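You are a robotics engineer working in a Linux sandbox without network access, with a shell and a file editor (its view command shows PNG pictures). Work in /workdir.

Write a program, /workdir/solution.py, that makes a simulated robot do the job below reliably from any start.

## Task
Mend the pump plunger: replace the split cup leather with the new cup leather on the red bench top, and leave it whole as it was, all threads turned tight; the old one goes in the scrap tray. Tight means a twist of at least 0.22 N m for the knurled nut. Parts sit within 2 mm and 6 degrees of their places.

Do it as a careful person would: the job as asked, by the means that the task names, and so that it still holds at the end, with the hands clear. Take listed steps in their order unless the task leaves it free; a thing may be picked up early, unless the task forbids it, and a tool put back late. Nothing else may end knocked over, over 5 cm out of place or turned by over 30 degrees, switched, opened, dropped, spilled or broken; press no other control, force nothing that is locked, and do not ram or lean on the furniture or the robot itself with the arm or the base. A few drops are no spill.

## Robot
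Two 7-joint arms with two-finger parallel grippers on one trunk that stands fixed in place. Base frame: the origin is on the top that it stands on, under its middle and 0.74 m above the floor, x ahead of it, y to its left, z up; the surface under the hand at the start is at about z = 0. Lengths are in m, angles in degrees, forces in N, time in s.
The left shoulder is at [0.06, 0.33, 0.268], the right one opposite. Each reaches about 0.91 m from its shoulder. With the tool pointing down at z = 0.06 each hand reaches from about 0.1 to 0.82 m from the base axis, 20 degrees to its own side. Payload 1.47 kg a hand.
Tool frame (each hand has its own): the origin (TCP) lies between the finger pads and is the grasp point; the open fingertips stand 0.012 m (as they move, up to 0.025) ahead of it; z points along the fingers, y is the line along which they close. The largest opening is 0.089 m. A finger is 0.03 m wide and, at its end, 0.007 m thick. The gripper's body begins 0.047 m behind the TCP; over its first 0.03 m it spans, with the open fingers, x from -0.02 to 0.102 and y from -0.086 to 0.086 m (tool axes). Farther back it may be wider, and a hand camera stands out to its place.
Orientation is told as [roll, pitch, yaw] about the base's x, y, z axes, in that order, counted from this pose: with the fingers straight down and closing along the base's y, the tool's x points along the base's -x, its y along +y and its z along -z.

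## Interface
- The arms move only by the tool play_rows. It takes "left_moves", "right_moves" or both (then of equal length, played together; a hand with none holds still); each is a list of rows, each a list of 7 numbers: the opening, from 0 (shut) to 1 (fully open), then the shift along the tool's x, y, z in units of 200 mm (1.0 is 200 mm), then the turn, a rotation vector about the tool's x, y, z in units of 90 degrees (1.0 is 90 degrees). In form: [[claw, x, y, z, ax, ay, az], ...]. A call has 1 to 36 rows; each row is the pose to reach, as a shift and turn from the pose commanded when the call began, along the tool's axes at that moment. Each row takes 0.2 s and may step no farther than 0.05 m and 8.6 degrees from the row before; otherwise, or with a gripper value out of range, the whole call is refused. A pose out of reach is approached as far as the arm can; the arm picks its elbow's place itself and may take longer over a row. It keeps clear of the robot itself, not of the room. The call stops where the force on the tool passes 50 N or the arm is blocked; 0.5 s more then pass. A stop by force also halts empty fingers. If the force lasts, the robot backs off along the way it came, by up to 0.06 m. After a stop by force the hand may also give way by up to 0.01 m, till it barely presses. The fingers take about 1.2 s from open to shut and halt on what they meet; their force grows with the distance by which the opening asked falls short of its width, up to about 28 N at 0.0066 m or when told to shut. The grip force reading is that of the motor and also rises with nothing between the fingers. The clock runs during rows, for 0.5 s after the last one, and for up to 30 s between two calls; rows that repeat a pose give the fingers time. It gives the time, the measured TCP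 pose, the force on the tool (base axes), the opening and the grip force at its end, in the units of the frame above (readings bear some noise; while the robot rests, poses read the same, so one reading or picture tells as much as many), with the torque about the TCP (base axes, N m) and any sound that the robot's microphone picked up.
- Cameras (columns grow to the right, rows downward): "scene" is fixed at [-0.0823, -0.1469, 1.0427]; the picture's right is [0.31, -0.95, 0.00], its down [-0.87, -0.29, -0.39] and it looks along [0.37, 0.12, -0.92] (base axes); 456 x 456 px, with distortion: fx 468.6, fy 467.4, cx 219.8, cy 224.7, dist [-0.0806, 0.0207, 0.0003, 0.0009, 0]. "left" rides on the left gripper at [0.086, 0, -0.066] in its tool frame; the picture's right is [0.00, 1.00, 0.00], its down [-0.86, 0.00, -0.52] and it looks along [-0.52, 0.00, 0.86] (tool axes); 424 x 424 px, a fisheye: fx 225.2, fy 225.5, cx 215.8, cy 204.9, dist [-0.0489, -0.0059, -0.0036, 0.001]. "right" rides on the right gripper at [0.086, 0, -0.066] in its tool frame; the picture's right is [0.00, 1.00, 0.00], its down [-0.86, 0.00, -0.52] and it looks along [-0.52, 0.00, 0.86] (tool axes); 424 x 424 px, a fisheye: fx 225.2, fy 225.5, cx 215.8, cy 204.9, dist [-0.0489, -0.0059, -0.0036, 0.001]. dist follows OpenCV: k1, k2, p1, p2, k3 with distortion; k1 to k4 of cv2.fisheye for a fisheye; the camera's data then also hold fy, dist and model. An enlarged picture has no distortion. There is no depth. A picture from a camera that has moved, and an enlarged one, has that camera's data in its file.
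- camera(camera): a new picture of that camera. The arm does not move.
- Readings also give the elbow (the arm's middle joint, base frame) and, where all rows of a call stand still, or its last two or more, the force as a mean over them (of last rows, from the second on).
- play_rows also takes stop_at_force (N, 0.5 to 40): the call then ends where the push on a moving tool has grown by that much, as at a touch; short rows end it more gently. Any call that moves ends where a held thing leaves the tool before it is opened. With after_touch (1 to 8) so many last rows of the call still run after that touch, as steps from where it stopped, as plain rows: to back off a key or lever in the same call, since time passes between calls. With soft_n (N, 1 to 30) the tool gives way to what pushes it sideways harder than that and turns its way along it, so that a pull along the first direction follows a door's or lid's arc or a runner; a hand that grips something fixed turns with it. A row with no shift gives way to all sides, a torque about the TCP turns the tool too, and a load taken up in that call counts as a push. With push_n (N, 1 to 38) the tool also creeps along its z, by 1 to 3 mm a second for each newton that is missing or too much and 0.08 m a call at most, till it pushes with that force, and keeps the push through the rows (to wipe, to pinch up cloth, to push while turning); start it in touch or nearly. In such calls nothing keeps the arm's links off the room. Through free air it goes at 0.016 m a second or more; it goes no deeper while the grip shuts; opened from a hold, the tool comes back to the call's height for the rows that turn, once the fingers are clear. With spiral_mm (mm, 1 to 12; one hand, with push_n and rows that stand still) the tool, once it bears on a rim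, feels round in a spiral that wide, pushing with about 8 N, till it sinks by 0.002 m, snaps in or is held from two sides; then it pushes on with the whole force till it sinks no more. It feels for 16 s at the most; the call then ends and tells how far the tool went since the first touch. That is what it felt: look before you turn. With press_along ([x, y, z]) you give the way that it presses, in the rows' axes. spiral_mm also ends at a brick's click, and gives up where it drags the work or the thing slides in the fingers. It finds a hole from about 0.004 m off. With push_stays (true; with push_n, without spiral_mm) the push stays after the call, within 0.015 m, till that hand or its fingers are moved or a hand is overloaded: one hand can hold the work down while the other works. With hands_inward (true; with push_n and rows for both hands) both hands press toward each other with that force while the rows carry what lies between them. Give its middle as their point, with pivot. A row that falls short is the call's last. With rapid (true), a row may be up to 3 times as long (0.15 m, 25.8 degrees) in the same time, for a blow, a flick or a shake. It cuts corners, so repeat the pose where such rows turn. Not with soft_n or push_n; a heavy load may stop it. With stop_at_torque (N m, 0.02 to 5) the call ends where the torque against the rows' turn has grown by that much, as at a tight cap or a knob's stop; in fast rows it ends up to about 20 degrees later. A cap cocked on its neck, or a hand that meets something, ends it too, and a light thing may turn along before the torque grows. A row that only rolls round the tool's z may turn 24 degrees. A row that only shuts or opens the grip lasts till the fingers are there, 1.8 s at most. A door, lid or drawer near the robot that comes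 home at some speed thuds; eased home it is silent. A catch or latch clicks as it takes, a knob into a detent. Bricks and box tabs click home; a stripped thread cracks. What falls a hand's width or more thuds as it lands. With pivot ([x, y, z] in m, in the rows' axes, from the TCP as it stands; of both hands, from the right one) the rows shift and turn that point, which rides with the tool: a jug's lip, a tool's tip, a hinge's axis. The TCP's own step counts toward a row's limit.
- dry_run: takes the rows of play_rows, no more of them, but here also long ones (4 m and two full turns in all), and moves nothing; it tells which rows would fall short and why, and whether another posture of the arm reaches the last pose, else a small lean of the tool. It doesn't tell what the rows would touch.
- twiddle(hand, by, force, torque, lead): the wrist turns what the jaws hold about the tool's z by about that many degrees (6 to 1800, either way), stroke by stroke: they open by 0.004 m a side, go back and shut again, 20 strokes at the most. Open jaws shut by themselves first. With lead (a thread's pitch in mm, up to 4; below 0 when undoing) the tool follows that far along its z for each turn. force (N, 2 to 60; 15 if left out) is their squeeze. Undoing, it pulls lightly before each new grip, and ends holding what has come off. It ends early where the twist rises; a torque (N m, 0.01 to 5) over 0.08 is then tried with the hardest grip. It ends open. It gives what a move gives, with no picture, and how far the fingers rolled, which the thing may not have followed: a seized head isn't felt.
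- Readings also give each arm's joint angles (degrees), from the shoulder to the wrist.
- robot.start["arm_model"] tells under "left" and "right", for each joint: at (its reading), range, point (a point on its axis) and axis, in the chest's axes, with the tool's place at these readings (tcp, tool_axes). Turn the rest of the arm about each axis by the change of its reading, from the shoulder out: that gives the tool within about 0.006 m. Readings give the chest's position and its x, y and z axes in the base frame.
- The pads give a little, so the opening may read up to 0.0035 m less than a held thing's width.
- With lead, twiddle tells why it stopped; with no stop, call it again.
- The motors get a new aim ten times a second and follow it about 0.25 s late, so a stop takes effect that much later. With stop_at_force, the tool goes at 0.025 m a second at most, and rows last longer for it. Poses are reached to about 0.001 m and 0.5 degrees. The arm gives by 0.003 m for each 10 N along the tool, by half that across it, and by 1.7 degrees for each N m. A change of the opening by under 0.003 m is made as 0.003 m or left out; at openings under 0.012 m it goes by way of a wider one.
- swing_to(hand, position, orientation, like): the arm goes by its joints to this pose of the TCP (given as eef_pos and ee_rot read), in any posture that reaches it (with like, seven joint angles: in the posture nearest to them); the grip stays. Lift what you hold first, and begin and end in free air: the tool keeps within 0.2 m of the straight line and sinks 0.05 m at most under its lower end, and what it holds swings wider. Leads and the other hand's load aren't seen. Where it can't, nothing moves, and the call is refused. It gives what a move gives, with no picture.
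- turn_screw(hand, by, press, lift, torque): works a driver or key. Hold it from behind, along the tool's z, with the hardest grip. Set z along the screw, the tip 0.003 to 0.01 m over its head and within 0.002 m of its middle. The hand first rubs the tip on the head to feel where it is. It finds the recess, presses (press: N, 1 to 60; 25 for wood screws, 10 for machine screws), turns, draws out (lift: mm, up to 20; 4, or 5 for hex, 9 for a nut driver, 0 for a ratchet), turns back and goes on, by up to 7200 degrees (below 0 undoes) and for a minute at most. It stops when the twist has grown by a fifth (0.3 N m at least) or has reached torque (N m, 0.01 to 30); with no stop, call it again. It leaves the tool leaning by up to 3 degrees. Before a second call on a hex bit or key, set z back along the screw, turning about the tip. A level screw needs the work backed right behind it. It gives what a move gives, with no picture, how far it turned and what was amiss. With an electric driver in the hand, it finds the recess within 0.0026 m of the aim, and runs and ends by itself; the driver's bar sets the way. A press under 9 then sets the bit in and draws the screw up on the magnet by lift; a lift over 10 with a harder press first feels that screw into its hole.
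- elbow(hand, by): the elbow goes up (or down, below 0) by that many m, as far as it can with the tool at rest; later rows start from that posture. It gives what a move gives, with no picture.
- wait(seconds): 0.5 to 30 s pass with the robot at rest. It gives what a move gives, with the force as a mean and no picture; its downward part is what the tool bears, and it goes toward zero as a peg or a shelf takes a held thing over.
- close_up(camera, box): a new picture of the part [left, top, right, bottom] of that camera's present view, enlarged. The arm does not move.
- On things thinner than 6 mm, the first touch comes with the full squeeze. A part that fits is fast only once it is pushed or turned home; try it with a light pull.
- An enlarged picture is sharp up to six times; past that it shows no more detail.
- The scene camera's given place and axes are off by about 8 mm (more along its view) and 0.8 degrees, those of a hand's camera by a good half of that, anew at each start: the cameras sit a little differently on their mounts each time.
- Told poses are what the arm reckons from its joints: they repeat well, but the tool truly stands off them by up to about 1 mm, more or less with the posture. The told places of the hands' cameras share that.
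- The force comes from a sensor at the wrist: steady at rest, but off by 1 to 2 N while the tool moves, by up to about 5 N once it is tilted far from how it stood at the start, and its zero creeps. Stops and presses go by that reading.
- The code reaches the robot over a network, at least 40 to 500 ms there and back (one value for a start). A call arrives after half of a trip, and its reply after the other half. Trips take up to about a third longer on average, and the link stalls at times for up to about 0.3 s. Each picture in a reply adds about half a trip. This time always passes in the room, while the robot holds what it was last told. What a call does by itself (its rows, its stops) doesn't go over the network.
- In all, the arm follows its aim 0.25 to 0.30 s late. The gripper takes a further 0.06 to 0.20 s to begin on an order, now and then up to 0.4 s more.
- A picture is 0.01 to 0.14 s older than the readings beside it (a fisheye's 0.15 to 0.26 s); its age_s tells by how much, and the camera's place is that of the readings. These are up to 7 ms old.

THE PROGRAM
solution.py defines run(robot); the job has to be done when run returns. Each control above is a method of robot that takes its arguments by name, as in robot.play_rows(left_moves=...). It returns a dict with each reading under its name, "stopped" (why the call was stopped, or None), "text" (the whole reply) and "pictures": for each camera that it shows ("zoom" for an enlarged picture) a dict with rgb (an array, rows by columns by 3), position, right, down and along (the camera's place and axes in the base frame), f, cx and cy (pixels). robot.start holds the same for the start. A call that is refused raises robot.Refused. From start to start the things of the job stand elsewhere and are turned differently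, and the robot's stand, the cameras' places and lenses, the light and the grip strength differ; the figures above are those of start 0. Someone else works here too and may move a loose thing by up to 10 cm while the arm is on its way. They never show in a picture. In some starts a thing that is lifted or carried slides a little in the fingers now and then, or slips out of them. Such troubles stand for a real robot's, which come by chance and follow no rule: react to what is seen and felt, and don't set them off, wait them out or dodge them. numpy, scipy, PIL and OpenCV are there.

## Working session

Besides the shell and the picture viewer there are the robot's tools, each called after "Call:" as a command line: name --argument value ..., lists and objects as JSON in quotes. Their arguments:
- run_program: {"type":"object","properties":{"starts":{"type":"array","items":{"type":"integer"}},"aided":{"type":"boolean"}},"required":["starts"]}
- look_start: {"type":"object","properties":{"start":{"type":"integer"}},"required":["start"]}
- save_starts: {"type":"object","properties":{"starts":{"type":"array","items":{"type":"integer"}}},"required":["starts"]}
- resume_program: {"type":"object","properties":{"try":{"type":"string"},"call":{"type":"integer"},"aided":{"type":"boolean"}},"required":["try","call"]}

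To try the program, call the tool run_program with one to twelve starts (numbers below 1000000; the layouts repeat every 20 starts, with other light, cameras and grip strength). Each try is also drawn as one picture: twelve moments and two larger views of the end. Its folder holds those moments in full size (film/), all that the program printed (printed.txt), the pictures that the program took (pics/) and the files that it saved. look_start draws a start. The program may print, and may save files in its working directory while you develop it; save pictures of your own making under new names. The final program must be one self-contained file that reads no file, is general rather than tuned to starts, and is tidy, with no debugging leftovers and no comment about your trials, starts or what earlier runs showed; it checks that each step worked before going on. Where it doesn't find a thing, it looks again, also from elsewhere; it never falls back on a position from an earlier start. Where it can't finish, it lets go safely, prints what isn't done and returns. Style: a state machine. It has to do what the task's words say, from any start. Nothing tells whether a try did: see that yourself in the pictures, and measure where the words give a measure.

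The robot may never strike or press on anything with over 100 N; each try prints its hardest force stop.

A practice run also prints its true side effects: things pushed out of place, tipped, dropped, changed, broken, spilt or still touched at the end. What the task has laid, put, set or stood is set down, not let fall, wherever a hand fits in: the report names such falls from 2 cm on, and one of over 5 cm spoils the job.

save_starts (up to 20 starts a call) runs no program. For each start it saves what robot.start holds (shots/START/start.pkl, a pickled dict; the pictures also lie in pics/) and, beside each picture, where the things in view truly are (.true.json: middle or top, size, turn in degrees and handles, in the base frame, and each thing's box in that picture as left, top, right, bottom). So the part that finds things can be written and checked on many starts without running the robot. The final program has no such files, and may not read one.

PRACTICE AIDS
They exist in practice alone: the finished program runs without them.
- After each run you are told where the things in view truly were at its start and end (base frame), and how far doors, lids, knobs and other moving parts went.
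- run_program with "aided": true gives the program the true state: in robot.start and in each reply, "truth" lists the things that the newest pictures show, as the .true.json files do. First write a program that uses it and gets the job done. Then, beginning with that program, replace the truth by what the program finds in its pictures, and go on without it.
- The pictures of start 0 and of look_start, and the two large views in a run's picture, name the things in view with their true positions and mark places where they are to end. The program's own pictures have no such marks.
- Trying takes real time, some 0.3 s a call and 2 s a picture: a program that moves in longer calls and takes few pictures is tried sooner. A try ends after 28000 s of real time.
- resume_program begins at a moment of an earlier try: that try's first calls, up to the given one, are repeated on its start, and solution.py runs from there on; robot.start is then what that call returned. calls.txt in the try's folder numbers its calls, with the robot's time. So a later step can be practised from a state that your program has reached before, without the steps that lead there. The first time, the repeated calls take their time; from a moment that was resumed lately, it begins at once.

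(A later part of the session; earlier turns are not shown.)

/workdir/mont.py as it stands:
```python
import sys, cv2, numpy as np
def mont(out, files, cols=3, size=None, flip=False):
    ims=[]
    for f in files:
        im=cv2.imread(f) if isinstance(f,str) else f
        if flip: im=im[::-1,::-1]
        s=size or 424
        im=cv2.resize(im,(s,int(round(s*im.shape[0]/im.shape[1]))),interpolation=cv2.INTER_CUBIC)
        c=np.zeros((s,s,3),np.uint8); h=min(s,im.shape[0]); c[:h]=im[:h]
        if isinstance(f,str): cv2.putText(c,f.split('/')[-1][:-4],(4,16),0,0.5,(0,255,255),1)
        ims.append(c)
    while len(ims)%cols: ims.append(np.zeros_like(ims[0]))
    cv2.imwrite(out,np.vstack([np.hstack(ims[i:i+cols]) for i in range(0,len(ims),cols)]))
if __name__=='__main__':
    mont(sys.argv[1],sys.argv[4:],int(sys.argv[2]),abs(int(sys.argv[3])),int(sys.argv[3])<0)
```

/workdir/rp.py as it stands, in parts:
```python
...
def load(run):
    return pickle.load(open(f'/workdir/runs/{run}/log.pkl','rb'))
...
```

```bash
cd /workdir && sed -n '/^FETCH knurled/,$p' runs/019_start1028/log.txt | sed 's/ j\[[^]]*\]//' | cut -c1-220 | awk 'NR<=50'; grep FIT runs/019_start1028/log.txt | tail -32; tail -1 runs/019_start1028/log.txt
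```

```text
FETCH knurled nut
   307 dry every row is in reach
  308 [520.5] play_ l p[0.2192, 0.0506, 0.1697] r[0.1, 0.0, 119.5] F[0.2, 0.8, -0.5] Mz-0.01 g0.0556 T[0.319, 0.049, 0.008] y31 t0   
  309 [522.6] play_ l p[0.32, 0.0498, 0.1696] r[0.2, -0.2, 172.8] F[0.1, 0.8, -0.7] Mz0.0 g0.0556 T[0.319, 0.049, 0.008] y31 t0   
  310 [524.2] play_ l p[0.3193, 0.0494, 0.0711] r[0.1, -0.3, 172.7] F[0.6, 0.0, -0.2] Mz0.0 g0.0556 T[0.319, 0.049, 0.008] y31 t0   
  311 [525.3] play_ l p[0.3193, 0.0494, 0.0716] r[0.2, -0.1, 172.7] F[0.4, 0.3, -0.5] Mz-0.01 g0.0556 T[0.319, 0.049, 0.008] y31 t0   
   312 close_up {'camera': 'left', 'box': [166, 164, 268, 266]}
    FIT fit_standing knurled nut [319.36, 48.51, 0.02, -0.01, -0.04] exp [320.3, 49.1, 0.0] match 0.87
  313 [526.6] play_ l p[0.3188, 0.0486, 0.0566] r[0.2, -0.2, 172.7] F[0.4, 0.3, -0.3] Mz0.01 g0.0556 T[0.319, 0.049, 0.008] y31 t0   
  314 [528.6] play_ l p[0.3182, 0.0487, 0.0267] r[0.1, -0.2, 172.7] F[0.6, 0.6, -0.4] Mz-0.01 g0.0556 T[0.319, 0.049, 0.008] y31 t0 [6]  
  315 [530.7] play_ l p[0.3185, 0.049, 0.0267] r[0.1, -0.2, 172.7] F[0.1, 0.6, -0.4] Mz-0.01 g0.0392 T[0.319, 0.049, 0.008] y31 t0   
  316 [531.8] play_ l p[0.3186, 0.0489, 0.0564] r[0.2, -0.2, 172.7] F[0.0, 0.8, -1.6] Mz-0.02 g0.0392 T[0.319, 0.049, 0.038] y31 t0   
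FIT knurled nut
  317 [533.8] play_ l p[0.3189, 0.0489, 0.2154] r[0.1, -0.2, 172.7] F[-0.1, 0.5, -1.4] Mz0.0 g0.0392 T[0.319, 0.049, 0.197] y31 t0   
  318 [535.8] play_ l p[0.2198, 0.0498, 0.2149] r[-0.3, -0.2, -140.4] F[0.6, 0.4, -1.4] Mz-0.02 g0.0392 T[0.22, 0.051, 0.196] y78 t0   
  319 [537.0] play_ l p[0.2196, 0.05, 0.2146] r[-0.2, -0.1, -140.4] F[0.3, 0.8, -1.6] Mz-0.01 g0.0392 T[0.22, 0.051, 0.196] y78 t0   
   320 close_up {'camera': 'left', 'box': [155, 177, 279, 301]}
    FIT fit_held knurled nut [220.28, 50.2, 188.45, 0.2, -0.47] exp [219.5, 50.0, 188.2] match 0.86
    FIT fit_standing rod [219.72, 49.14, 0.16, 0.09, 0.06] exp [220.3, 49.1, 0.0] match 0.98
  321 [538.7] play_ l p[0.2187, 0.0496, 0.1688] r[0.0, -0.1, -140.5] F[0.3, 0.6, -1.3] Mz0.0 g0.0392 T[0.219, 0.051, 0.15] y78 t0   
  322 [540.1] play_ l p[0.2191, 0.0494, 0.1582] r[0.0, -0.1, -140.4] F[0.3, 0.6, -1.0] Mz-0.01 g0.0392 T[0.219, 0.05, 0.14] y78 t0   
START_THREAD knurled nut
  323 [541.4] play_ l p[0.2191, 0.0494, 0.1584] r[0.0, -0.1, -140.4] F[0.3, 0.6, -1.0] Mz-0.01 g0.0392 T[0.219, 0.05, 0.14] y78 t0   
  324 [543.4] play_ l p[0.2195, 0.0493, 0.1556] r[0.0, -0.1, -140.5] F[1.5, -0.7, -1.1] Mz-0.01 g0.0392 T[0.22, 0.05, 0.137] y78 t0 [3] 6 (left hand): the force on the tool changed by as much as was asked;  
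  325 [544.3] play_ l p[0.2195, 0.0493, 0.1556] r[0.0, -0.1, -140.5] F[1.7, -0.8, -1.0] Mz-0.01 g0.0392 T[0.22, 0.05, 0.137] y78 t0   
  326 [550.0] play_ l p[0.2209, 0.0499, 0.1546] r[0.0, -0.2, 19.1] F[2.1, 4.7, 0.8] Mz0.02 g0.0392 T[0.22, 0.05, 0.136] y-123 t0 [0.2]  
  327 [551.6] play_ l p[0.2209, 0.05, 0.1546] r[0.0, -0.2, 19.1] F[3.2, 2.8, -3.7] Mz0.02 g0.0392 T[0.22, 0.05, 0.136] y-123 t0   
  328 [552.8] play_ l p[0.2206, 0.0496, 0.156] r[0.2, -0.2, 19.0] F[-0.4, 1.9, 2.2] Mz0.0 g0.0392 T[0.22, 0.05, 0.136] y-125 t0 [15] 1 (left hand): the force on the tool changed by as much as was asked;  
RECOVER knurled nut
  329 [554.2] play_ l p[0.2206, 0.0497, 0.1561] r[0.1, -0.2, 19.2] F[0.2, 0.7, -0.9] Mz-0.04 g0.0392 T[0.22, 0.05, 0.136] y-124 t0 [15] 1 (left hand): the force on the tool changed by as much as was asked;  
RECOVER knurled nut
  330 [555.5] play_ l p[0.2206, 0.0497, 0.1563] r[0.2, -0.1, 19.4] F[-0.3, 0.8, -0.6] Mz0.02 g0.0392 T[0.22, 0.05, 0.136] y-125 t0 [15] 1 (left hand): the force on the tool changed by as much as was asked;  
RECOVER knurled nut
  331 [556.8] play_ l p[0.2206, 0.0497, 0.1564] r[0.2, -0.1, 19.4] F[-0.3, 0.8, -1.0] Mz0.02 g0.0392 T[0.22, 0.05, 0.136] y-125 t0 [15] 1 (left hand): the force on the tool changed by as much as was asked;  
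RECOVER knurled nut
  332 [558.1] play_ l p[0.2206, 0.0497, 0.1565] r[0.2, -0.1, 19.4] F[-0.2, 0.7, -0.6] Mz0.02 g0.0392 T[0.22, 0.05, 0.136] y-125 t0 [15] 1 (left hand): the force on the tool changed by as much as was asked;  
RECOVER knurled nut
  333 [559.4] play_ l p[0.2206, 0.0497, 0.1566] r[-0.1, -0.2, 19.4] F[0.2, 0.4, -1.4] Mz0.03 g0.0388 T[0.22, 0.05, 0.136] y-125 t0 [15] 1 (left hand): the force on the tool changed by as much as was asked;  
RECOVER knurled nut
  334 [560.7] play_ l p[0.2206, 0.0497, 0.1566] r[0.0, -0.2, 19.4] F[-0.1, 0.9, -0.7] Mz0.02 g0.0388 T[0.22, 0.05, 0.136] y-125 t0 [15] 1 (left hand): the force on the tool changed by as much as was asked;  
RECOVER knurled nut
  335 [562.0] play_ l p[0.2206, 0.0497, 0.1567] r[-0.1, -0.2, 19.4] F[0.2, 0.1, -1.6] Mz0.02 g0.0388 T[0.22, 0.05, 0.136] y-125 t0 [15] 1 (left hand): the force on the tool changed by as much as was asked;  
RECOVER knurled nut
  336 [563.4] play_ l p[0.2206, 0.0497, 0.1567] r[0.0, -0.2, 19.4] F[0.3, 0.7, -1.4] Mz0.03 g0.0388 T[0.22, 0.05, 0.136] y-125 t0 [15] 1 (left hand): the force on the tool changed by as much as was asked;  
RECOVER knurled nut
  337 [564.5] play_ l p[0.2206, 0.0497, 0.1567] r[0.0, -0.2, 19.4] F[-0.1, 1.2, 0.1] Mz0.02 g0.0388 T[0.22, 0.05, 0.136] y-125 t0 [4] 2 (left hand): the force on the tool changed by as much as was asked;  
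  338 [565.8] play_ l p[0.2209, 0.0489, 0.1567] r[-0.1, -0.2, 19.4] F[0.4, 0.6, -0.6] Mz-0.01 g0.0564 T[0.22, 0.05, 0.136] y-125 t0   
  339 [568.3] play_ l p[0.2205, 0.0497, 0.2002] r[-0.1, -0.2, 19.4] F[0.5, 0.6, -0.6] Mz-0.01 g0.0564 T[0.22, 0.05, 0.136] y-125 t0 [20]  
END real 1071
    FIT fit_standing knurled nut [225.74, 48.45, 127.98, 0.04, 0.07] exp [223.1, 48.7, 121.0] match 0.7
    FIT fit_standing knurled nut [226.0, 47.88, 128.71, 0.08, 0.02] exp [223.6, 48.6, 121.0] match 0.8
    FIT fit_standing knurled nut [226.09, 48.13, 128.42, 0.01, 0.03] exp [224.0, 48.5, 121.0] match 0.76
    FIT fit_standing split cup leather [231.02, -148.41, 4.01, -0.03, 0.0] exp [231.0, -148.0, 4.0] match 0.79
    FIT fit_standing cup leather [291.51, 156.56, -0.3, -0.04, -0.01] exp [289.7, 153.2, 0.0] match 0.9
FIT cup leather
    FIT fit_held cup leather [220.51, 49.02, 189.83, 0.08, 0.27] exp [220.4, 49.4, 190.2] match 0.89
    FIT fit_standing rod [220.09, 49.48, 0.12, 0.04, -0.08] exp [220.3, 49.1, 0.0] match 0.97
    FIT fit_held cup leather [220.5, 49.21, 190.63, 0.04, 0.42] exp [220.4, 49.3, 190.8] match 0.87
    FIT fit_standing rod [220.15, 49.54, 0.13, 0.04, -0.08] exp [220.3, 49.1, 0.0] match 0.97
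    FIT fit_standing brass spacer [119.6, 108.61, 0.19, -0.1, 0.06] exp [120.3, 109.1, 0.0] match 0.91
FIT brass spacer
    FIT fit_held brass spacer [220.74, 49.41, 189.2, -0.12, -0.41] exp [220.4, 49.5, 189.7] match 0.9
    FIT fit_standing rod [220.48, 49.52, 0.11, 0.03, -0.07] exp [220.3, 49.1, 0.0] match 0.96
    FIT fit_standing cup leather [361.06, 208.94, -0.15, -0.03, 0.05] exp [360.3, 209.1, 0.0] match 0.89
FIT cup leather
    FIT fit_held cup leather [219.39, 49.25, 189.96, 0.09, 0.15] exp [219.3, 49.1, 190.9] match 0.92
    FIT fit_standing rod [220.47, 49.46, 0.09, 0.02, -0.06] exp [220.3, 49.1, 0.0] match 0.93
    FIT fit_standing iron follower [119.64, -71.32, 0.28, 0.02, -0.16] exp [120.3, -70.9, 0.0] match 0.95
FIT iron follower
    FIT fit_held iron follower [220.19, 48.04, 189.64, -0.11, -0.19] exp [219.7, 49.3, 189.5] match 0.89
    FIT fit_standing rod [220.25, 49.2, 0.11, 0.02, -0.06] exp [220.3, 49.1, 0.0] match 0.94
    FIT fit_standing fibre washer [319.62, -51.14, -0.1, -0.02, 0.01] exp [320.3, -50.9, 0.0] match 0.96
    FIT fit_standing fibre washer [333.63, -120.73, 0.01, 0.03, -0.0] exp [334.0, -120.0, 0.0] match 0.93
    FIT fit_standing fibre washer [332.61, -120.8, -0.03, -0.0, -0.0] exp [333.6, -120.7, 0.0] match 0.94
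FIT fibre washer
    FIT fit_held fibre washer [219.85, 48.95, 189.87, -0.03, -0.06] exp [219.5, 50.0, 190.8] match 0.94
    FIT fit_standing rod [220.06, 49.42, 0.15, 0.04, -0.09] exp [220.3, 49.1, 0.0] match 0.97
    FIT fit_standing knurled nut [319.36, 48.51, 0.02, -0.01, -0.04] exp [320.3, 49.1, 0.0] match 0.87
FIT knurled nut
    FIT fit_held knurled nut [220.28, 50.2, 188.45, 0.2, -0.47] exp [219.5, 50.0, 188.2] match 0.86
    FIT fit_standing rod [219.72, 49.14, 0.16, 0.09, 0.06] exp [220.3, 49.1, 0.0] match 0.98
END real 1071
```

```bash
cd /workdir && sed -n '/^SCRAP/,/^FETCH knurled/p' runs/019_start1028/log.txt | sed 's/ j\[[^]]*\]//; s/play_ //; s/(left hand): the force.*/STOP/' | cut -c1-180 | awk 'NR>12'
```

```text
    FIT fit_standing split cup leather [231.02, -148.41, 4.01, -0.03, 0.0] exp [231.0, -148.0, 4.0] match 0.79
DECIDE split cup leather
FETCH cup leather
   174 dry every row is in reach
  175 [324.8] l p[0.2314, -0.1482, 0.0786] r[0.0, -0.2, 159.8] F[0.4, 0.4, -0.5] Mz-0.02 g0.0708 T[0.291, 0.157, 0.008] y-163 t0   
  176 [326.4] l p[0.2317, -0.1478, 0.1697] r[0.1, -0.2, 159.8] F[0.4, 0.7, -0.6] Mz-0.01 g0.0708 T[0.291, 0.157, 0.008] y-163 t0   
  177 [329.4] l p[0.29, 0.1541, 0.1704] r[0.0, -0.3, -147.2] F[0.4, 0.6, 0.0] Mz-0.02 g0.0708 T[0.291, 0.157, 0.008] y-163 t0   
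  178 [330.9] l p[0.2891, 0.1536, 0.0694] r[-0.3, -0.3, -147.3] F[0.3, 0.5, -0.4] Mz-0.01 g0.0708 T[0.291, 0.157, 0.008] y-163 t0   
  179 [332.0] l p[0.2892, 0.1535, 0.0697] r[-0.1, -0.2, -147.3] F[0.6, 0.5, -0.2] Mz0.0 g0.0708 T[0.291, 0.157, 0.008] y-163 t0   
   180 close_up {'camera': 'left', 'box': [159, 155, 279, 275]}
    FIT fit_standing cup leather [291.51, 156.56, -0.3, -0.04, -0.01] exp [289.7, 153.2, 0.0] match 0.9
  181 [333.4] l p[0.2908, 0.1571, 0.0543] r[-0.2, -0.2, -147.3] F[0.6, 0.5, -0.4] Mz0.0 g0.0708 T[0.291, 0.157, 0.008] y-163 t0   
  182 [335.3] l p[0.2913, 0.1571, 0.0248] r[-0.1, -0.2, -147.4] F[0.3, 0.5, -0.2] Mz0.02 g0.0708 T[0.291, 0.157, 0.008] y-163 t0 [6]  
  183 [337.4] l p[0.2912, 0.1572, 0.0247] r[-0.2, -0.2, -147.4] F[0.3, 0.6, -0.1] Mz0.01 g0.0536 T[0.291, 0.158, 0.008] y-163 t0   
  184 [338.5] l p[0.2919, 0.1568, 0.0547] r[-0.1, -0.2, -147.4] F[0.2, 0.7, -0.2] Mz-0.01 g0.0536 T[0.292, 0.157, 0.038] y-163 t0   
FIT cup leather
  185 [340.6] l p[0.2915, 0.1568, 0.2148] r[-0.2, -0.2, -147.3] F[0.3, 0.4, -0.6] Mz-0.01 g0.0536 T[0.291, 0.157, 0.198] y-162 t0   
  186 [343.8] l p[0.2205, 0.0493, 0.2145] r[0.1, 0.1, 120.0] F[0.5, 0.4, -0.6] Mz-0.01 g0.0536 T[0.221, 0.049, 0.198] y105 t0   
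  187 [344.9] l p[0.2204, 0.0495, 0.2146] r[0.1, 0.1, 120.1] F[0.6, 0.4, -0.6] Mz-0.01 g0.0536 T[0.221, 0.049, 0.198] y105 t0   
   188 close_up {'camera': 'left', 'box': [148, 169, 288, 309]}
    FIT fit_held cup leather [220.51, 49.02, 189.83, 0.08, 0.27] exp [220.4, 49.4, 190.2] match 0.89
    FIT fit_standing rod [220.09, 49.48, 0.12, 0.04, -0.08] exp [220.3, 49.1, 0.0] match 0.97
  189 [347.0] l p[0.2204, 0.0501, 0.1537] r[0.1, 0.1, 120.1] F[0.3, 0.6, -0.2] Mz0.0 g0.0536 T[0.22, 0.05, 0.137] y105 t0   
  190 [348.3] l p[0.2205, 0.0501, 0.1438] r[0.1, 0.1, 120.1] F[0.4, 0.4, -0.6] Mz-0.01 g0.0536 T[0.22, 0.05, 0.127] y105 t0   
  191 [350.6] l p[0.2203, 0.0499, 0.1369] r[0.1, 0.1, 120.1] F[0.1, 0.6, -0.4] Mz0.0 g0.0536 T[0.22, 0.05, 0.12] y105 t0 [3]  
  192 [352.5] l p[0.2204, 0.0496, 0.1272] r[0.1, 0.1, 120.1] F[0.3, 0.8, -0.4] Mz0.0 g0.0536 T[0.22, 0.049, 0.111] y105 t1 [6] 6 STOP
  193 [354.7] l p[0.2204, 0.0503, 0.1631] r[0.1, 0.1, 120.1] F[0.0, 0.3, -0.7] Mz0.0 g0.0536 T[0.22, 0.05, 0.147] y105 t1 [15]  
  194 [355.9] l p[0.2202, 0.0501, 0.2153] r[0.1, 0.1, 120.1] F[0.0, 0.0, -0.7] Mz0.0 g0.0536 T[0.22, 0.05, 0.199] y105 t0   
  195 [356.8] l p[0.2203, 0.0498, 0.2156] r[0.1, 0.1, 120.1] F[0.2, 0.1, -0.8] Mz-0.01 g0.0536 T[0.221, 0.05, 0.199] y105 t1   
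  196 [357.9] l p[0.2203, 0.0498, 0.2156] r[0.1, 0.1, 120.1] F[0.2, 0.1, -0.8] Mz0.0 g0.0536 T[0.221, 0.05, 0.199] y105 t1   
   197 close_up {'camera': 'left', 'box': [148, 168, 288, 308]}
    FIT fit_held cup leather [220.5, 49.21, 190.63, 0.04, 0.42] exp [220.4, 49.3, 190.8] match 0.87
    FIT fit_standing rod [220.15, 49.54, 0.13, 0.04, -0.08] exp [220.3, 49.1, 0.0] match 0.97
  198 [360.0] l p[0.2208, 0.0499, 0.1543] r[0.1, 0.1, 120.1] F[0.4, 0.4, -0.2] Mz0.0 g0.0536 T[0.221, 0.05, 0.138] y105 t1   
  199 [361.3] l p[0.2202, 0.0495, 0.1442] r[0.1, 0.1, 120.1] F[0.1, 0.6, -0.5] Mz0.0 g0.0536 T[0.22, 0.049, 0.128] y105 t0   
  200 [363.7] l p[0.2201, 0.0501, 0.1372] r[0.1, 0.1, 120.1] F[0.2, 0.6, -0.5] Mz0.0 g0.0536 T[0.22, 0.05, 0.121] y105 t0 [3]  
  201 [367.8] l p[0.2201, 0.0498, 0.0885] r[0.1, 0.1, 120.1] F[0.2, 0.7, -0.6] Mz0.0 g0.0536 T[0.22, 0.05, 0.072] y105 t0 [6]  
  202 [369.4] l p[0.2202, 0.0498, 0.0861] r[0.1, 0.1, 120.1] F[0.3, 0.4, -0.4] Mz-0.01 g0.0536 T[0.22, 0.05, 0.07] y105 t0 [4]  
  203 [370.7] l p[0.2202, 0.0498, 0.0861] r[0.1, 0.1, 120.1] F[0.2, 0.6, -0.3] Mz0.0 g0.0708 T[0.22, 0.05, 0.064] y106 t0   
  204 [372.1] l p[0.2204, 0.0501, 0.1706] r[0.1, 0.2, 120.1] F[0.5, 0.5, -0.2] Mz-0.01 g0.0708 T[0.22, 0.05, 0.064] y106 t0   
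DECIDE cup leather
FETCH brass spacer
   205 dry every row is in reach
  206 [373.6] l p[0.2204, 0.0498, 0.1706] r[0.1, 0.1, 120.1] F[0.4, 0.6, -0.3] Mz-0.01 g0.0616 T[0.119, 0.11, 0.013] y-14 t0   
  207 [375.4] l p[0.1203, 0.1088, 0.171] r[0.2, 0.1, 95.4] F[0.3, 0.7, -0.5] Mz-0.01 g0.0616 T[0.119, 0.11, 0.013] y-14 t0   
  208 [376.9] l p[0.1203, 0.1092, 0.0712] r[0.3, -0.1, 95.5] F[-0.1, 0.6, -0.2] Mz0.0 g0.0616 T[0.119, 0.11, 0.013] y-14 t0   
  209 [378.0] l p[0.1204, 0.1091, 0.0714] r[0.3, 0.1, 95.5] F[0.3, 0.6, 0.0] Mz0.0 g0.0616 T[0.119, 0.11, 0.013] y-14 t0   
   210 close_up {'camera': 'left', 'box': [158, 167, 272, 281]}
    FIT fit_standing brass spacer [119.6, 108.61, 0.19, -0.1, 0.06] exp [120.3, 109.1, 0.0] match 0.91
  211 [379.4] l p[0.1191, 0.1088, 0.0568] r[0.2, 0.0, 95.5] F[0.1, 0.7, -0.3] Mz-0.01 g0.0616 T[0.119, 0.11, 0.013] y-14 t0   
  212 [381.3] l p[0.1192, 0.1091, 0.0263] r[0.2, 0.0, 95.5] F[0.3, 0.6, -0.5] Mz0.0 g0.0616 T[0.119, 0.11, 0.013] y-14 t0 [6]  
  213 [383.4] l p[0.1193, 0.109, 0.0264] r[0.3, 0.0, 95.5] F[0.1, 0.2, -0.3] Mz-0.01 g0.0452 T[0.119, 0.11, 0.013] y-14 t0   
  214 [384.6] l p[0.1191, 0.1093, 0.0558] r[0.3, 0.0, 95.4] F[0.3, 0.7, -3.1] Mz-0.01 g0.0452 T[0.119, 0.11, 0.042] y-14 t0   
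FIT brass spacer
  215 [386.5] l p[0.1199, 0.109, 0.2151] r[0.3, 0.0, 95.5] F[-0.4, 0.5, -3.2] Mz-0.01 g0.0452 T[0.12, 0.11, 0.202] y-14 t0   
  216 [388.1] l p[0.221, 0.0492, 0.2156] r[0.1, -0.3, 119.8] F[0.3, 0.8, -2.7] Mz0.0 g0.0452 T[0.221, 0.05, 0.202] y10 t0   
  217 [389.2] l p[0.2205, 0.0494, 0.2155] r[0.1, -0.2, 119.7] F[0.2, 0.8, -2.8] Mz0.0 g0.0452 T[0.22, 0.05, 0.202] y10 t0   
   218 close_up {'camera': 'left', 'box': [146, 174, 290, 318]}
    FIT fit_held brass spacer [220.74, 49.41, 189.2, -0.12, -0.41] exp [220.4, 49.5, 189.7] match 0.9
    FIT fit_standing rod [220.48, 49.52, 0.11, 0.03, -0.07] exp [220.3, 49.1, 0.0] match 0.96
  219 [391.1] l p[0.2205, 0.0498, 0.1681] r[0.1, -0.3, 119.7] F[0.2, 0.7, -2.8] Mz0.0 g0.0452 T[0.22, 0.05, 0.155] y10 t0   
  220 [392.4] l p[0.2205, 0.0493, 0.1587] r[0.1, -0.2, 119.7] F[0.4, 0.4, -2.7] Mz0.0 g0.0452 T[0.22, 0.05, 0.145] y10 t0   
  221 [394.8] l p[0.2203, 0.0496, 0.1513] r[0.1, -0.3, 119.7] F[0.0, 0.6, -2.8] Mz0.0 g0.0452 T[0.22, 0.05, 0.138] y10 t0 [3]  
  222 [398.9] l p[0.22, 0.0499, 0.1015] r[0.1, -0.3, 119.7] F[0.2, 0.6, -2.9] Mz0.0 g0.0452 T[0.22, 0.05, 0.088] y10 t0 [6]  
  223 [401.0] l p[0.2204, 0.0491, 0.0986] r[0.1, -0.3, 119.7] F[-0.1, 0.5, -2.6] Mz0.0 g0.0452 T[0.22, 0.05, 0.085] y10 t0 [4] 5 STOP
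  224 [402.4] l p[0.2204, 0.0489, 0.0986] r[0.1, -0.3, 119.7] F[0.2, 0.6, -0.1] Mz0.0 g0.0608 T[0.22, 0.049, 0.085] y10 t0   
  225 [403.7] l p[0.2201, 0.05, 0.1698] r[0.2, -0.1, 119.8] F[0.4, 0.8, -0.6] Mz-0.01 g0.0608 T[0.22, 0.049, 0.085] y10 t0   
DECIDE brass spacer
FETCH cup leather
   226 dry every row is in reach
  227 [405.3] l p[0.2202, 0.0497, 0.1697] r[0.2, -0.1, 119.8] F[0.2, 0.6, -0.6] Mz-0.01 g0.0696 T[0.22, 0.05, 0.064] y106 t0   
  228 [407.8] l p[0.3607, 0.2103, 0.1699] r[0.1, 0.0, 108.3] F[0.0, 0.5, -0.3] Mz0.0 g0.0696 T[0.36, 0.21, 0.008] y-122 t0   
  229 [409.1] elbow l p[0.3603, 0.2099, 0.1696] r[0.1, -0.1, 108.3] F[0.7, 0.6, -0.5] Mz0.01 g0.0696 T[0.36, 0.21, 0.008] y-122 t0   ['left hand out of reach, approached as far as 
  230 [410.7] l p[0.3605, 0.2087, 0.0689] r[0.1, -0.1, 108.3] F[0.6, 0.5, -0.6] Mz0.01 g0.0696 T[0.36, 0.21, 0.008] y-122 t0   
  231 [411.7] elbow l p[0.3605, 0.2087, 0.0693] r[0.0, 0.0, 108.1] F[0.7, 0.7, -0.4] Mz-0.02 g0.0696 T[0.36, 0.21, 0.008] y-122 t0   ['left hand out of reach, approached as far as 
  232 [412.8] l p[0.3605, 0.2087, 0.0692] r[0.0, 0.0, 107.8] F[0.4, 0.6, -0.4] Mz0.0 g0.0696 T[0.36, 0.21, 0.008] y-122 t0   
   233 close_up {'camera': 'left', 'box': [155, 157, 275, 277]}
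    FIT fit_standing cup leather [361.06, 208.94, -0.15, -0.03, 0.05] exp [360.3, 209.1, 0.0] match 0.89
  234 [414.2] l p[0.3608, 0.2093, 0.0545] r[0.1, -0.1, 107.8] F[0.0, 0.8, -0.5] Mz0.0 g0.0696 T[0.36, 0.21, 0.008] y-122 t0   
  235 [416.1] l p[0.3612, 0.2093, 0.0248] r[0.0, -0.1, 107.8] F[0.5, 0.4, -0.4] Mz0.0 g0.0696 T[0.36, 0.21, 0.008] y-122 t0 [6]  
  236 [418.2] l p[0.3612, 0.2094, 0.0249] r[0.0, 0.0, 107.8] F[0.4, 0.4, -0.2] Mz0.0 g0.0536 T[0.361, 0.21, 0.008] y-122 t0   
  237 [419.4] l p[0.3605, 0.2095, 0.0544] r[0.0, 0.0, 107.8] F[0.4, 0.5, -0.9] Mz0.0 g0.0536 T[0.36, 0.21, 0.038] y-122 t0   
FIT cup leather
  238 [421.3] l p[0.3604, 0.2088, 0.2151] r[0.1, -0.1, 107.8] F[0.2, 0.7, -1.2] Mz-0.01 g0.0536 T[0.36, 0.209, 0.198] y-122 t0   
  239 [423.7] l p[0.2192, 0.0493, 0.2152] r[0.1, 0.1, 119.5] F[0.9, 0.7, -0.8] Mz0.0 g0.0536 T[0.219, 0.05, 0.198] y-110 t0   
  240 [424.9] l p[0.2193, 0.0492, 0.2153] r[0.2, 0.2, 119.5] F[0.2, 0.5, -0.7] Mz0.0 g0.0536 T[0.219, 0.05, 0.198] y-110 t0   
   241 close_up {'camera': 'left', 'box': [147, 168, 289, 310]}
    FIT fit_held cup leather [219.39, 49.25, 189.96, 0.09, 0.15] exp [219.3, 49.1, 190.9] match 0.92
    FIT fit_standing rod [220.47, 49.46, 0.09, 0.02, -0.06] exp [220.3, 49.1, 0.0] match 0.93
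  242 [426.9] l p[0.2195, 0.0494, 0.1541] r[0.2, 0.1, 119.5] F[0.4, 0.7, -0.1] Mz0.0 g0.0536 T[0.219, 0.05, 0.137] y-110 t0   
  243 [428.2] l p[0.2202, 0.0493, 0.1441] r[0.2, 0.2, 119.5] F[0.2, 0.7, -0.6] Mz0.0 g0.0536 T[0.22, 0.05, 0.127] y-110 t0   
  244 [430.6] l p[0.2198, 0.0496, 0.1378] r[0.2, 0.1, 119.5] F[0.3, 0.7, -0.7] Mz0.0 g0.0536 T[0.22, 0.05, 0.121] y-110 t0 [3]  
  245 [432.9] l p[0.2199, 0.0493, 0.1145] r[0.2, 0.1, 119.5] F[0.6, 0.7, -1.0] Mz0.0 g0.0536 T[0.22, 0.05, 0.098] y-110 t0 [6]  
  246 [435.0] l p[0.2203, 0.0493, 0.111] r[0.1, 0.1, 119.5] F[0.5, 0.4, -0.1] Mz-0.01 g0.0536 T[0.22, 0.05, 0.094] y-110 t0 [4] 5 STOP
  247 [436.4] l p[0.2203, 0.0493, 0.1109] r[0.1, 0.1, 119.5] F[0.5, 0.3, -0.6] Mz0.0 g0.07 T[0.22, 0.05, 0.094] y-110 t0   
  248 [437.5] l p[0.2196, 0.0498, 0.1707] r[0.1, 0.3, 119.5] F[0.1, 0.5, -0.6] Mz-0.01 g0.07 T[0.22, 0.05, 0.094] y-110 t0   
DECIDE cup leather
FETCH iron follower
   249 dry every row is in reach
  250 [439.2] l p[0.2196, 0.0499, 0.1704] r[0.2, 0.2, 119.5] F[0.4, 0.5, -0.5] Mz0.0 g0.066 T[0.12, -0.071, 0.008] y-81 t0   
  251 [441.3] l p[0.1191, -0.0704, 0.1699] r[0.1, 0.0, 128.4] F[1.2, 0.7, -0.7] Mz0.0 g0.066 T[0.12, -0.071, 0.008] y-81 t0   
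  252 [442.8] l p[0.1195, -0.0703, 0.0695] r[0.2, -0.1, 128.4] F[0.5, 0.9, -0.3] Mz0.0 g0.066 T[0.12, -0.071, 0.008] y-81 t0   
  253 [444.0] l p[0.1194, -0.0703, 0.0699] r[0.2, 0.0, 128.4] F[0.6, 0.8, -0.5] Mz0.0 g0.066 T[0.12, -0.071, 0.008] y-81 t0   
   254 close_up {'camera': 'left', 'box': [158, 156, 274, 272]}
    FIT fit_standing iron follower [119.64, -71.32, 0.28, 0.02, -0.16] exp [120.3, -70.9, 0.0] match 0.95
  255 [445.3] l p[0.1183, -0.0707, 0.0553] r[0.2, -0.1, 128.4] F[0.4, 0.8, -0.8] Mz0.0 g0.066 T[0.12, -0.071, 0.008] y-81 t0   
  256 [447.3] l p[0.1187, -0.0707, 0.0245] r[0.2, -0.1, 128.4] F[-0.3, 0.6, -0.2] Mz0.0 g0.066 T[0.12, -0.071, 0.008] y-81 t0 [6]  
  257 [449.4] l p[0.1184, -0.0707, 0.0248] r[0.2, -0.1, 128.4] F[0.1, 0.6, -0.4] Mz-0.01 g0.05 T[0.119, -0.071, 0.008] y-81 t0   
  258 [450.5] l p[0.1187, -0.0706, 0.0556] r[0.2, -0.1, 128.4] F[0.5, 0.5, -1.6] Mz-0.01 g0.05 T[0.119, -0.071, 0.038] y-81 t0   
FIT iron follower
  259 [452.5] l p[0.1194, -0.0703, 0.2154] r[0.2, -0.1, 128.4] F[0.8, 0.8, -1.7] Mz-0.01 g0.05 T[0.12, -0.071, 0.198] y-81 t0   
  260 [454.4] l p[0.22, 0.0498, 0.2145] r[0.3, 0.1, 119.8] F[0.2, 0.4, -1.5] Mz0.0 g0.05 T[0.22, 0.049, 0.197] y-89 t0   
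  261 [455.6] l p[0.2198, 0.0494, 0.2146] r[0.2, 0.1, 119.8] F[0.2, 0.4, -1.6] Mz0.0 g0.05 T[0.22, 0.049, 0.197] y-89 t0   
   262 close_up {'camera': 'left', 'box': [151, 171, 285, 305]}
    FIT fit_held iron follower [220.19, 48.04, 189.64, -0.11, -0.19] exp [219.7, 49.3, 189.5] match 0.89
    FIT fit_standing rod [220.25, 49.2, 0.11, 0.02, -0.06] exp [220.3, 49.1, 0.0] match 0.94
  263 [457.5] l p[0.2193, 0.0513, 0.1665] r[0.2, 0.0, 119.8] F[0.2, 0.6, -1.4] Mz-0.01 g0.05 T[0.22, 0.051, 0.149] y-89 t0   
  264 [458.8] l p[0.2192, 0.0509, 0.1567] r[0.2, 0.0, 119.8] F[0.5, 0.2, -1.4] Mz-0.01 g0.05 T[0.22, 0.05, 0.139] y-89 t0   
  265 [461.1] l p[0.2193, 0.0509, 0.1501] r[0.2, 0.1, 119.8] F[0.4, 0.8, -1.4] Mz0.0 g0.05 T[0.22, 0.05, 0.133] y-89 t0 [3]  
  266 [463.3] l p[0.2195, 0.0507, 0.13] r[0.2, 0.0, 119.8] F[0.3, 0.3, -1.3] Mz0.0 g0.05 T[0.22, 0.05, 0.113] y-89 t0 [6]  
  267 [465.4] l p[0.2197, 0.051, 0.1268] r[0.2, 0.1, 119.8] F[0.4, 0.0, -0.6] Mz0.0 g0.05 T[0.22, 0.05, 0.11] y-89 t0 [4] 5 STOP
  268 [466.8] l p[0.2197, 0.051, 0.1268] r[0.2, 0.1, 119.8] F[0.3, 0.4, -0.6] Mz0.0 g0.0664 T[0.22, 0.05, 0.11] y-89 t0   
  269 [467.9] l p[0.2195, 0.0515, 0.1701] r[0.2, 0.2, 119.8] F[0.2, 0.7, -0.8] Mz-0.01 g0.0664 T[0.22, 0.05, 0.11] y-89 t0   
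DECIDE iron follower
FETCH fibre washer
   270 dry every row is in reach
  271 [469.3] l p[0.2195, 0.0513, 0.17] r[0.2, 0.1, 119.8] F[0.2, 0.7, -0.6] Mz-0.01 g0.0592 T[0.319, -0.051, 0.002] y-25 t0   
  272 [471.6] l p[0.3198, -0.0513, 0.1701] r[-0.1, -0.1, -175.7] F[1.0, 0.4, -0.3] Mz0.01 g0.0592 T[0.319, -0.051, 0.002] y-25 t0   
  273 [473.2] l p[0.3196, -0.0511, 0.0689] r[0.0, 0.1, -175.8] F[1.0, 1.1, -0.3] Mz-0.01 g0.0592 T[0.319, -0.051, 0.002] y-25 t0   
  274 [474.3] l p[0.3195, -0.0508, 0.069] r[0.0, 0.1, -175.8] F[0.3, 0.8, -0.5] Mz0.0 g0.0592 T[0.319, -0.051, 0.002] y-25 t0   
   275 close_up {'camera': 'left', 'box': [165, 157, 267, 259]}
    FIT fit_standing fibre washer [319.62, -51.14, -0.1, -0.02, 0.01] exp [320.3, -50.9, 0.0] match 0.96
  276 [475.7] l p[0.3187, -0.0512, 0.0539] r[0.0, 0.1, -175.8] F[0.5, 0.6, -0.6] Mz0.0 g0.0592 T[0.324, -0.074, 0.002] y-25 t0   
  277 [477.6] l p[0.3184, -0.0506, 0.0242] r[0.0, 0.1, -175.8] F[0.3, 0.4, -0.3] Mz0.0 g0.0592 T[0.332, -0.12, 0.002] y-25 t0 [6]  
  278 [479.8] l p[0.3187, -0.0508, 0.0247] r[0.1, 0.1, -175.8] F[0.2, 1.4, 2.5] Mz-0.01 g0.0 T[0.332, -0.12, 0.002] y-25 t0   
SEARCH fibre washer
  279 [481.9] l p[0.319, -0.0507, 0.0242] r[0.1, 0.0, -175.8] F[0.3, 0.7, -0.3] Mz-0.01 g0.0888 T[0.332, -0.12, 0.002] y-25 t0   
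   280 dry every row is in reach
  281 [484.9] l p[0.3187, -0.0505, 0.3199] r[0.1, -0.1, -175.8] F[0.9, 0.5, 0.2] Mz-0.01 g0.0888 T[0.332, -0.12, 0.002] y-25 t0   
  282 [487.2] l p[0.319, -0.0507, 0.3199] r[0.0, -0.1, 124.0] F[0.5, 0.6, -0.6] Mz0.0 g0.0888 T[0.332, -0.12, 0.002] y-25 t0   
  283 [488.2] l p[0.3189, -0.0507, 0.3199] r[0.0, -0.1, 124.1] F[0.6, 0.5, -0.6] Mz0.0 g0.0888 T[0.332, -0.12, 0.002] y-25 t0   
   284 camera {'camera': 'left'}
   285 close_up {'camera': 'left', 'box': [195, 59, 267, 131]}
    FIT fit_standing fibre washer [333.63, -120.73, 0.01, 0.03, -0.0] exp [334.0, -120.0, 0.0] match 0.93
DECIDE fibre washer
FETCH fibre washer
   286 dry every row is in reach
  287 [490.9] l p[0.3189, -0.0507, 0.3199] r[0.0, -0.1, 124.1] F[0.4, 0.5, -0.6] Mz0.0 g0.0588 T[0.332, -0.12, 0.002] y-25 t0   
  288 [492.8] l p[0.3325, -0.1206, 0.3201] r[0.1, -0.2, 161.2] F[-0.2, 1.0, -0.4] Mz-0.01 g0.0588 T[0.332, -0.12, 0.002] y-25 t0   
  289 [495.4] l p[0.3329, -0.1207, 0.0688] r[0.1, -0.1, 161.1] F[0.5, 1.0, -0.3] Mz0.0 g0.0588 T[0.332, -0.12, 0.002] y-25 t0   
  290 [496.5] l p[0.3327, -0.1206, 0.0689] r[0.2, -0.1, 161.1] F[0.4, 0.8, -0.3] Mz-0.01 g0.0588 T[0.332, -0.12, 0.002] y-25 t0   
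   291 close_up {'camera': 'left', 'box': [167, 159, 265, 257]}
    FIT fit_standing fibre washer [332.61, -120.8, -0.03, -0.0, -0.0] exp [333.6, -120.7, 0.0] match 0.94
  292 [497.9] l p[0.3315, -0.1205, 0.0537] r[0.1, -0.1, 161.1] F[0.3, 0.7, -0.6] Mz0.0 g0.0588 T[0.332, -0.12, 0.002] y-25 t0   
  293 [499.8] l p[0.3316, -0.1206, 0.0242] r[0.2, -0.1, 161.1] F[0.4, 0.8, -0.2] Mz-0.01 g0.0588 T[0.332, -0.12, 0.002] y-25 t0 [6]  
  294 [501.9] l p[0.3317, -0.1204, 0.0245] r[0.1, -0.1, 161.1] F[0.1, 0.7, -0.2] Mz0.0 g0.0428 T[0.332, -0.121, 0.002] y-25 t0   
  295 [502.8] l p[0.3315, -0.1204, 0.054] r[0.1, -0.1, 161.1] F[0.7, 0.8, -0.5] Mz-0.01 g0.0428 T[0.332, -0.12, 0.031] y-25 t0   
FIT fibre washer
  296 [504.8] l p[0.3317, -0.1205, 0.2153] r[0.1, -0.1, 161.1] F[0.3, 0.1, -0.4] Mz0.0 g0.0428 T[0.332, -0.121, 0.193] y-25 t0   
  297 [506.9] l p[0.2194, 0.0504, 0.2144] r[0.1, 0.0, 119.5] F[0.3, 0.9, -0.2] Mz-0.01 g0.0428 T[0.22, 0.05, 0.192] y-67 t0   
  298 [508.1] l p[0.2196, 0.05, 0.2146] r[0.2, -0.1, 119.5] F[0.5, 0.6, -0.2] Mz0.0 g0.0428 T[0.22, 0.049, 0.192] y-67 t0   
   299 close_up {'camera': 'left', 'box': [161, 175, 275, 289]}
    FIT fit_held fibre washer [219.85, 48.95, 189.87, -0.03, -0.06] exp [219.5, 50.0, 190.8] match 0.94
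    FIT fit_standing rod [220.06, 49.42, 0.15, 0.04, -0.09] exp [220.3, 49.1, 0.0] match 0.97
  300 [509.9] l p[0.2198, 0.0504, 0.1671] r[0.2, -0.1, 119.5] F[0.3, 1.2, -0.4] Mz0.0 g0.0428 T[0.22, 0.05, 0.144] y-67 t0   
  301 [511.3] l p[0.2196, 0.0507, 0.1564] r[0.2, -0.2, 119.5] F[0.4, 0.8, 0.0] Mz0.0 g0.0428 T[0.22, 0.05, 0.134] y-67 t0   
  302 [513.6] l p[0.2196, 0.0507, 0.1498] r[0.2, -0.1, 119.5] F[0.4, 0.6, -0.4] Mz-0.01 g0.0428 T[0.22, 0.05, 0.127] y-67 t0 [3]  
  303 [514.8] l p[0.2198, 0.0508, 0.1452] r[0.2, -0.1, 119.5] F[0.5, 0.9, -0.2] Mz-0.01 g0.0428 T[0.22, 0.05, 0.123] y-67 t0 [6]  
  304 [516.5] l p[0.2197, 0.0506, 0.1414] r[0.1, 0.0, 119.5] F[0.6, 0.5, 1.2] Mz-0.01 g0.0428 T[0.22, 0.05, 0.119] y-67 t0 [4]  
  305 [517.9] l p[0.2194, 0.0511, 0.1406] r[0.1, 0.0, 119.5] F[0.4, 0.6, -0.4] Mz-0.01 g0.0596 T[0.22, 0.05, 0.119] y-67 t0   
  306 [518.8] l p[0.2192, 0.0507, 0.17] r[0.1, 0.1, 119.5] F[0.2, 0.5, -0.5] Mz-0.01 g0.0596 T[0.22, 0.05, 0.119] y-67 t0   
DECIDE fibre washer
FETCH knurled nut
```

```bash
cd /workdir && python - <<'EOF'
from rp import *
start,log,fits=load('019_start1028')
for n in (192,324,111): 
    print(n,log[n-1][0],list(log[n-1][2].get('pictures',{}).keys())); print(log[n-1][2]['text'][:1500]); print(log[n-1][2]['stopped'])
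EOF
ls runs/019_start1028 runs/019_start1028/pics | head -40; du -sh runs/019_start1028; cat runs/019_start1028/calls.txt | head -5
```

```text
192 play_rows []
time: 352.5
left_eef_pos: [0.2204, 0.0496, 0.1272]
left_ee_rot: [0.1, 0.1, 120.1]
left_ft_force: [0.3, 0.8, -0.4]
left_moment: [-0.11, 0.05, 0.0]
left_finger_gap: 0.0536
left_gripper_force: 24.3
left_joint angles: [81.6, -21.3, -22.0, 154.7, -10.9, 45.6, 8.6]
left_elbow: [0.07, 0.393, 0.5589]
right_eef_pos: [0.2517, -0.4906, 0.4402]
right_ee_rot: [0.2, 0.0, 20.2]
right_ft_force: [-0.1, -0.1, 0.9]
right_moment: [0.05, 0.0, -0.02]
right_finger_gap: 0.0888
right_gripper_force: 0.0
right_joint angles: [-44.2, -38.2, 2.2, 114.5, 1.5, 103.9, 117.6]
right_elbow: [-0.0391, -0.231, 0.5311]
left joints allow a turn about the tool's z of: [220.0, -180.0]
chest position: [0.0, -0.0, 0.2682]
chest axes: [[1.0, 0.0, 0.0], [0.0, 1.0, 0.0], [0.0, 0.0, 1.0]]
stopped in row 6 (left hand): the force on the tool changed by as much as was asked; the commanded pose now lies on the row's line, as far along as the tool got
stopped in row 6 (left hand): the force on the tool changed by as much as was asked; the commanded pose now lies on the row's line, as far along as the tool got
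324 play_rows []
time: 543.4
left_eef_pos: [0.2195, 0.0493, 0.1556]
left_ee_rot: [0.0, -0.1, -140.5]
left_ft_force: [1.5, -0.7, -1.1]
left_moment: [-0.08, -0.03, -0.01]
left_finger_gap: 0.0392
left_gripper_force: 24.6
left_joint angles: [39.5, -24.9, 20.7, 152.2, 11.1, 51.7, 91.0]
left_elbow: [-0.013, 0.366, 0.5542]
right_eef_pos: [0.2517, -0.4906, 0.4402]
right_ee_rot: [0.2, 0.0, 20.3]
right_ft_force: [0.6, -0.4, 0.4]
right_moment: [0.08, 0.09, -0.04]
right_finger_gap: 0.0888
right_gripper_force: 0.0
right_joint angles: [-44.2, -38.2, 2.2, 114.5, 1.5, 103.9, 117.6]
right_elbow: [-0.0391, -0.231, 0.5311]
left joints allow a turn about the tool's z of: [320.0, -120.0]
chest position: [0.0, -0.0, 0.2682]
chest axes: [[1.0, 0.0, 0.0], [0.0, 1.0, 0.0], [0.0, 0.0, 1.0]]
stopped in row 6 (left hand): the force on the tool changed by as much as was asked; the commanded pose now lies on the row's line, as far along as the tool got
stopped in row 6 (left hand): the force on the tool changed by as much as was asked; the commanded pose now lies on the row's line, as far along as the tool got
111 play_rows []
time: 211.3
left_eef_pos: [0.3199, -0.0512, 0.0243]
left_ee_rot: [0.2, 0.0, -175.8]
left_ft_force: [0.3, 0.3, 0.3]
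left_moment: [-0.02, 0.03, 0.01]
left_finger_gap: 0.0428
left_gripper_force: 24.3
left_joint angles: [32.2, 20.8, 22.7, 130.3, -15.1, 31.1, 70.7]
left_elbow: [0.1752, 0.233, 0.5251]
right_eef_pos: [0.2517, -0.4906, 0.4402]
right_ee_rot: [0.2, 0.0, 20.3]
right_ft_force: [0.2, -0.3, 0.6]
right_moment: [0.07, 0.02, -0.01]
right_finger_gap: 0.0888
right_gripper_force: 0.1
right_joint angles: [-44.2, -38.2, 2.2, 114.5, 1.5, 103.9, 117.7]
right_elbow: [-0.0391, -0.231, 0.5311]
left joints allow a turn about the tool's z of: [280.0, -160.0]
chest position: [0.0, -0.0, 0.2682]
chest axes: [[1.0, 0.0, 0.0], [0.0, 1.0, 0.0], [0.0, 0.0, 1.0]]
stopped in row 6 (left hand): the force on the tool changed by as much as was asked; the commanded pose now lies on the row's line, as far along as the tool got
stopped in row 6 (left hand): the force on the tool changed by as much as was asked; the commanded pose now lies on the row's line, as far along as the tool got
runs/019_start1028:
calls.txt
film
film.png
log.pkl
log.txt
pics
printed.txt
solution.py

runs/019_start1028/pics:
000_left.json
000_left.png
000_right.json
000_right.png
000_scene.json
000_scene.png
005_left.json
005_left.png
007_right.json
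007_right.png
008_zoom.json
008_zoom.png
018_zoom.json
018_zoom.png
023_zoom.json
023_zoom.png
027_zoom.json
027_zoom.png
031_zoom.json
031_zoom.png
036_zoom.json
036_zoom.png
039_zoom.json
039_zoom.png
043_zoom.json
043_zoom.png
047_left.json
047_left.png
199_left.json
29M	runs/019_start1028
1 0.9 s play_rows
2 1.8 s play_rows
3 3.5 s swing_to
4 5.0 s swing_to
5 5.2 s camera
```

```bash
cd /workdir && python rp.py 019_start1028 188 218 299 320; python - <<'EOF'
from rp import *
start,log,fits=load('019_start1028')
im=cv2.imread('tmp/a.png'); print(im.shape)
EOF
```

```text
(960, 1920, 3)
```

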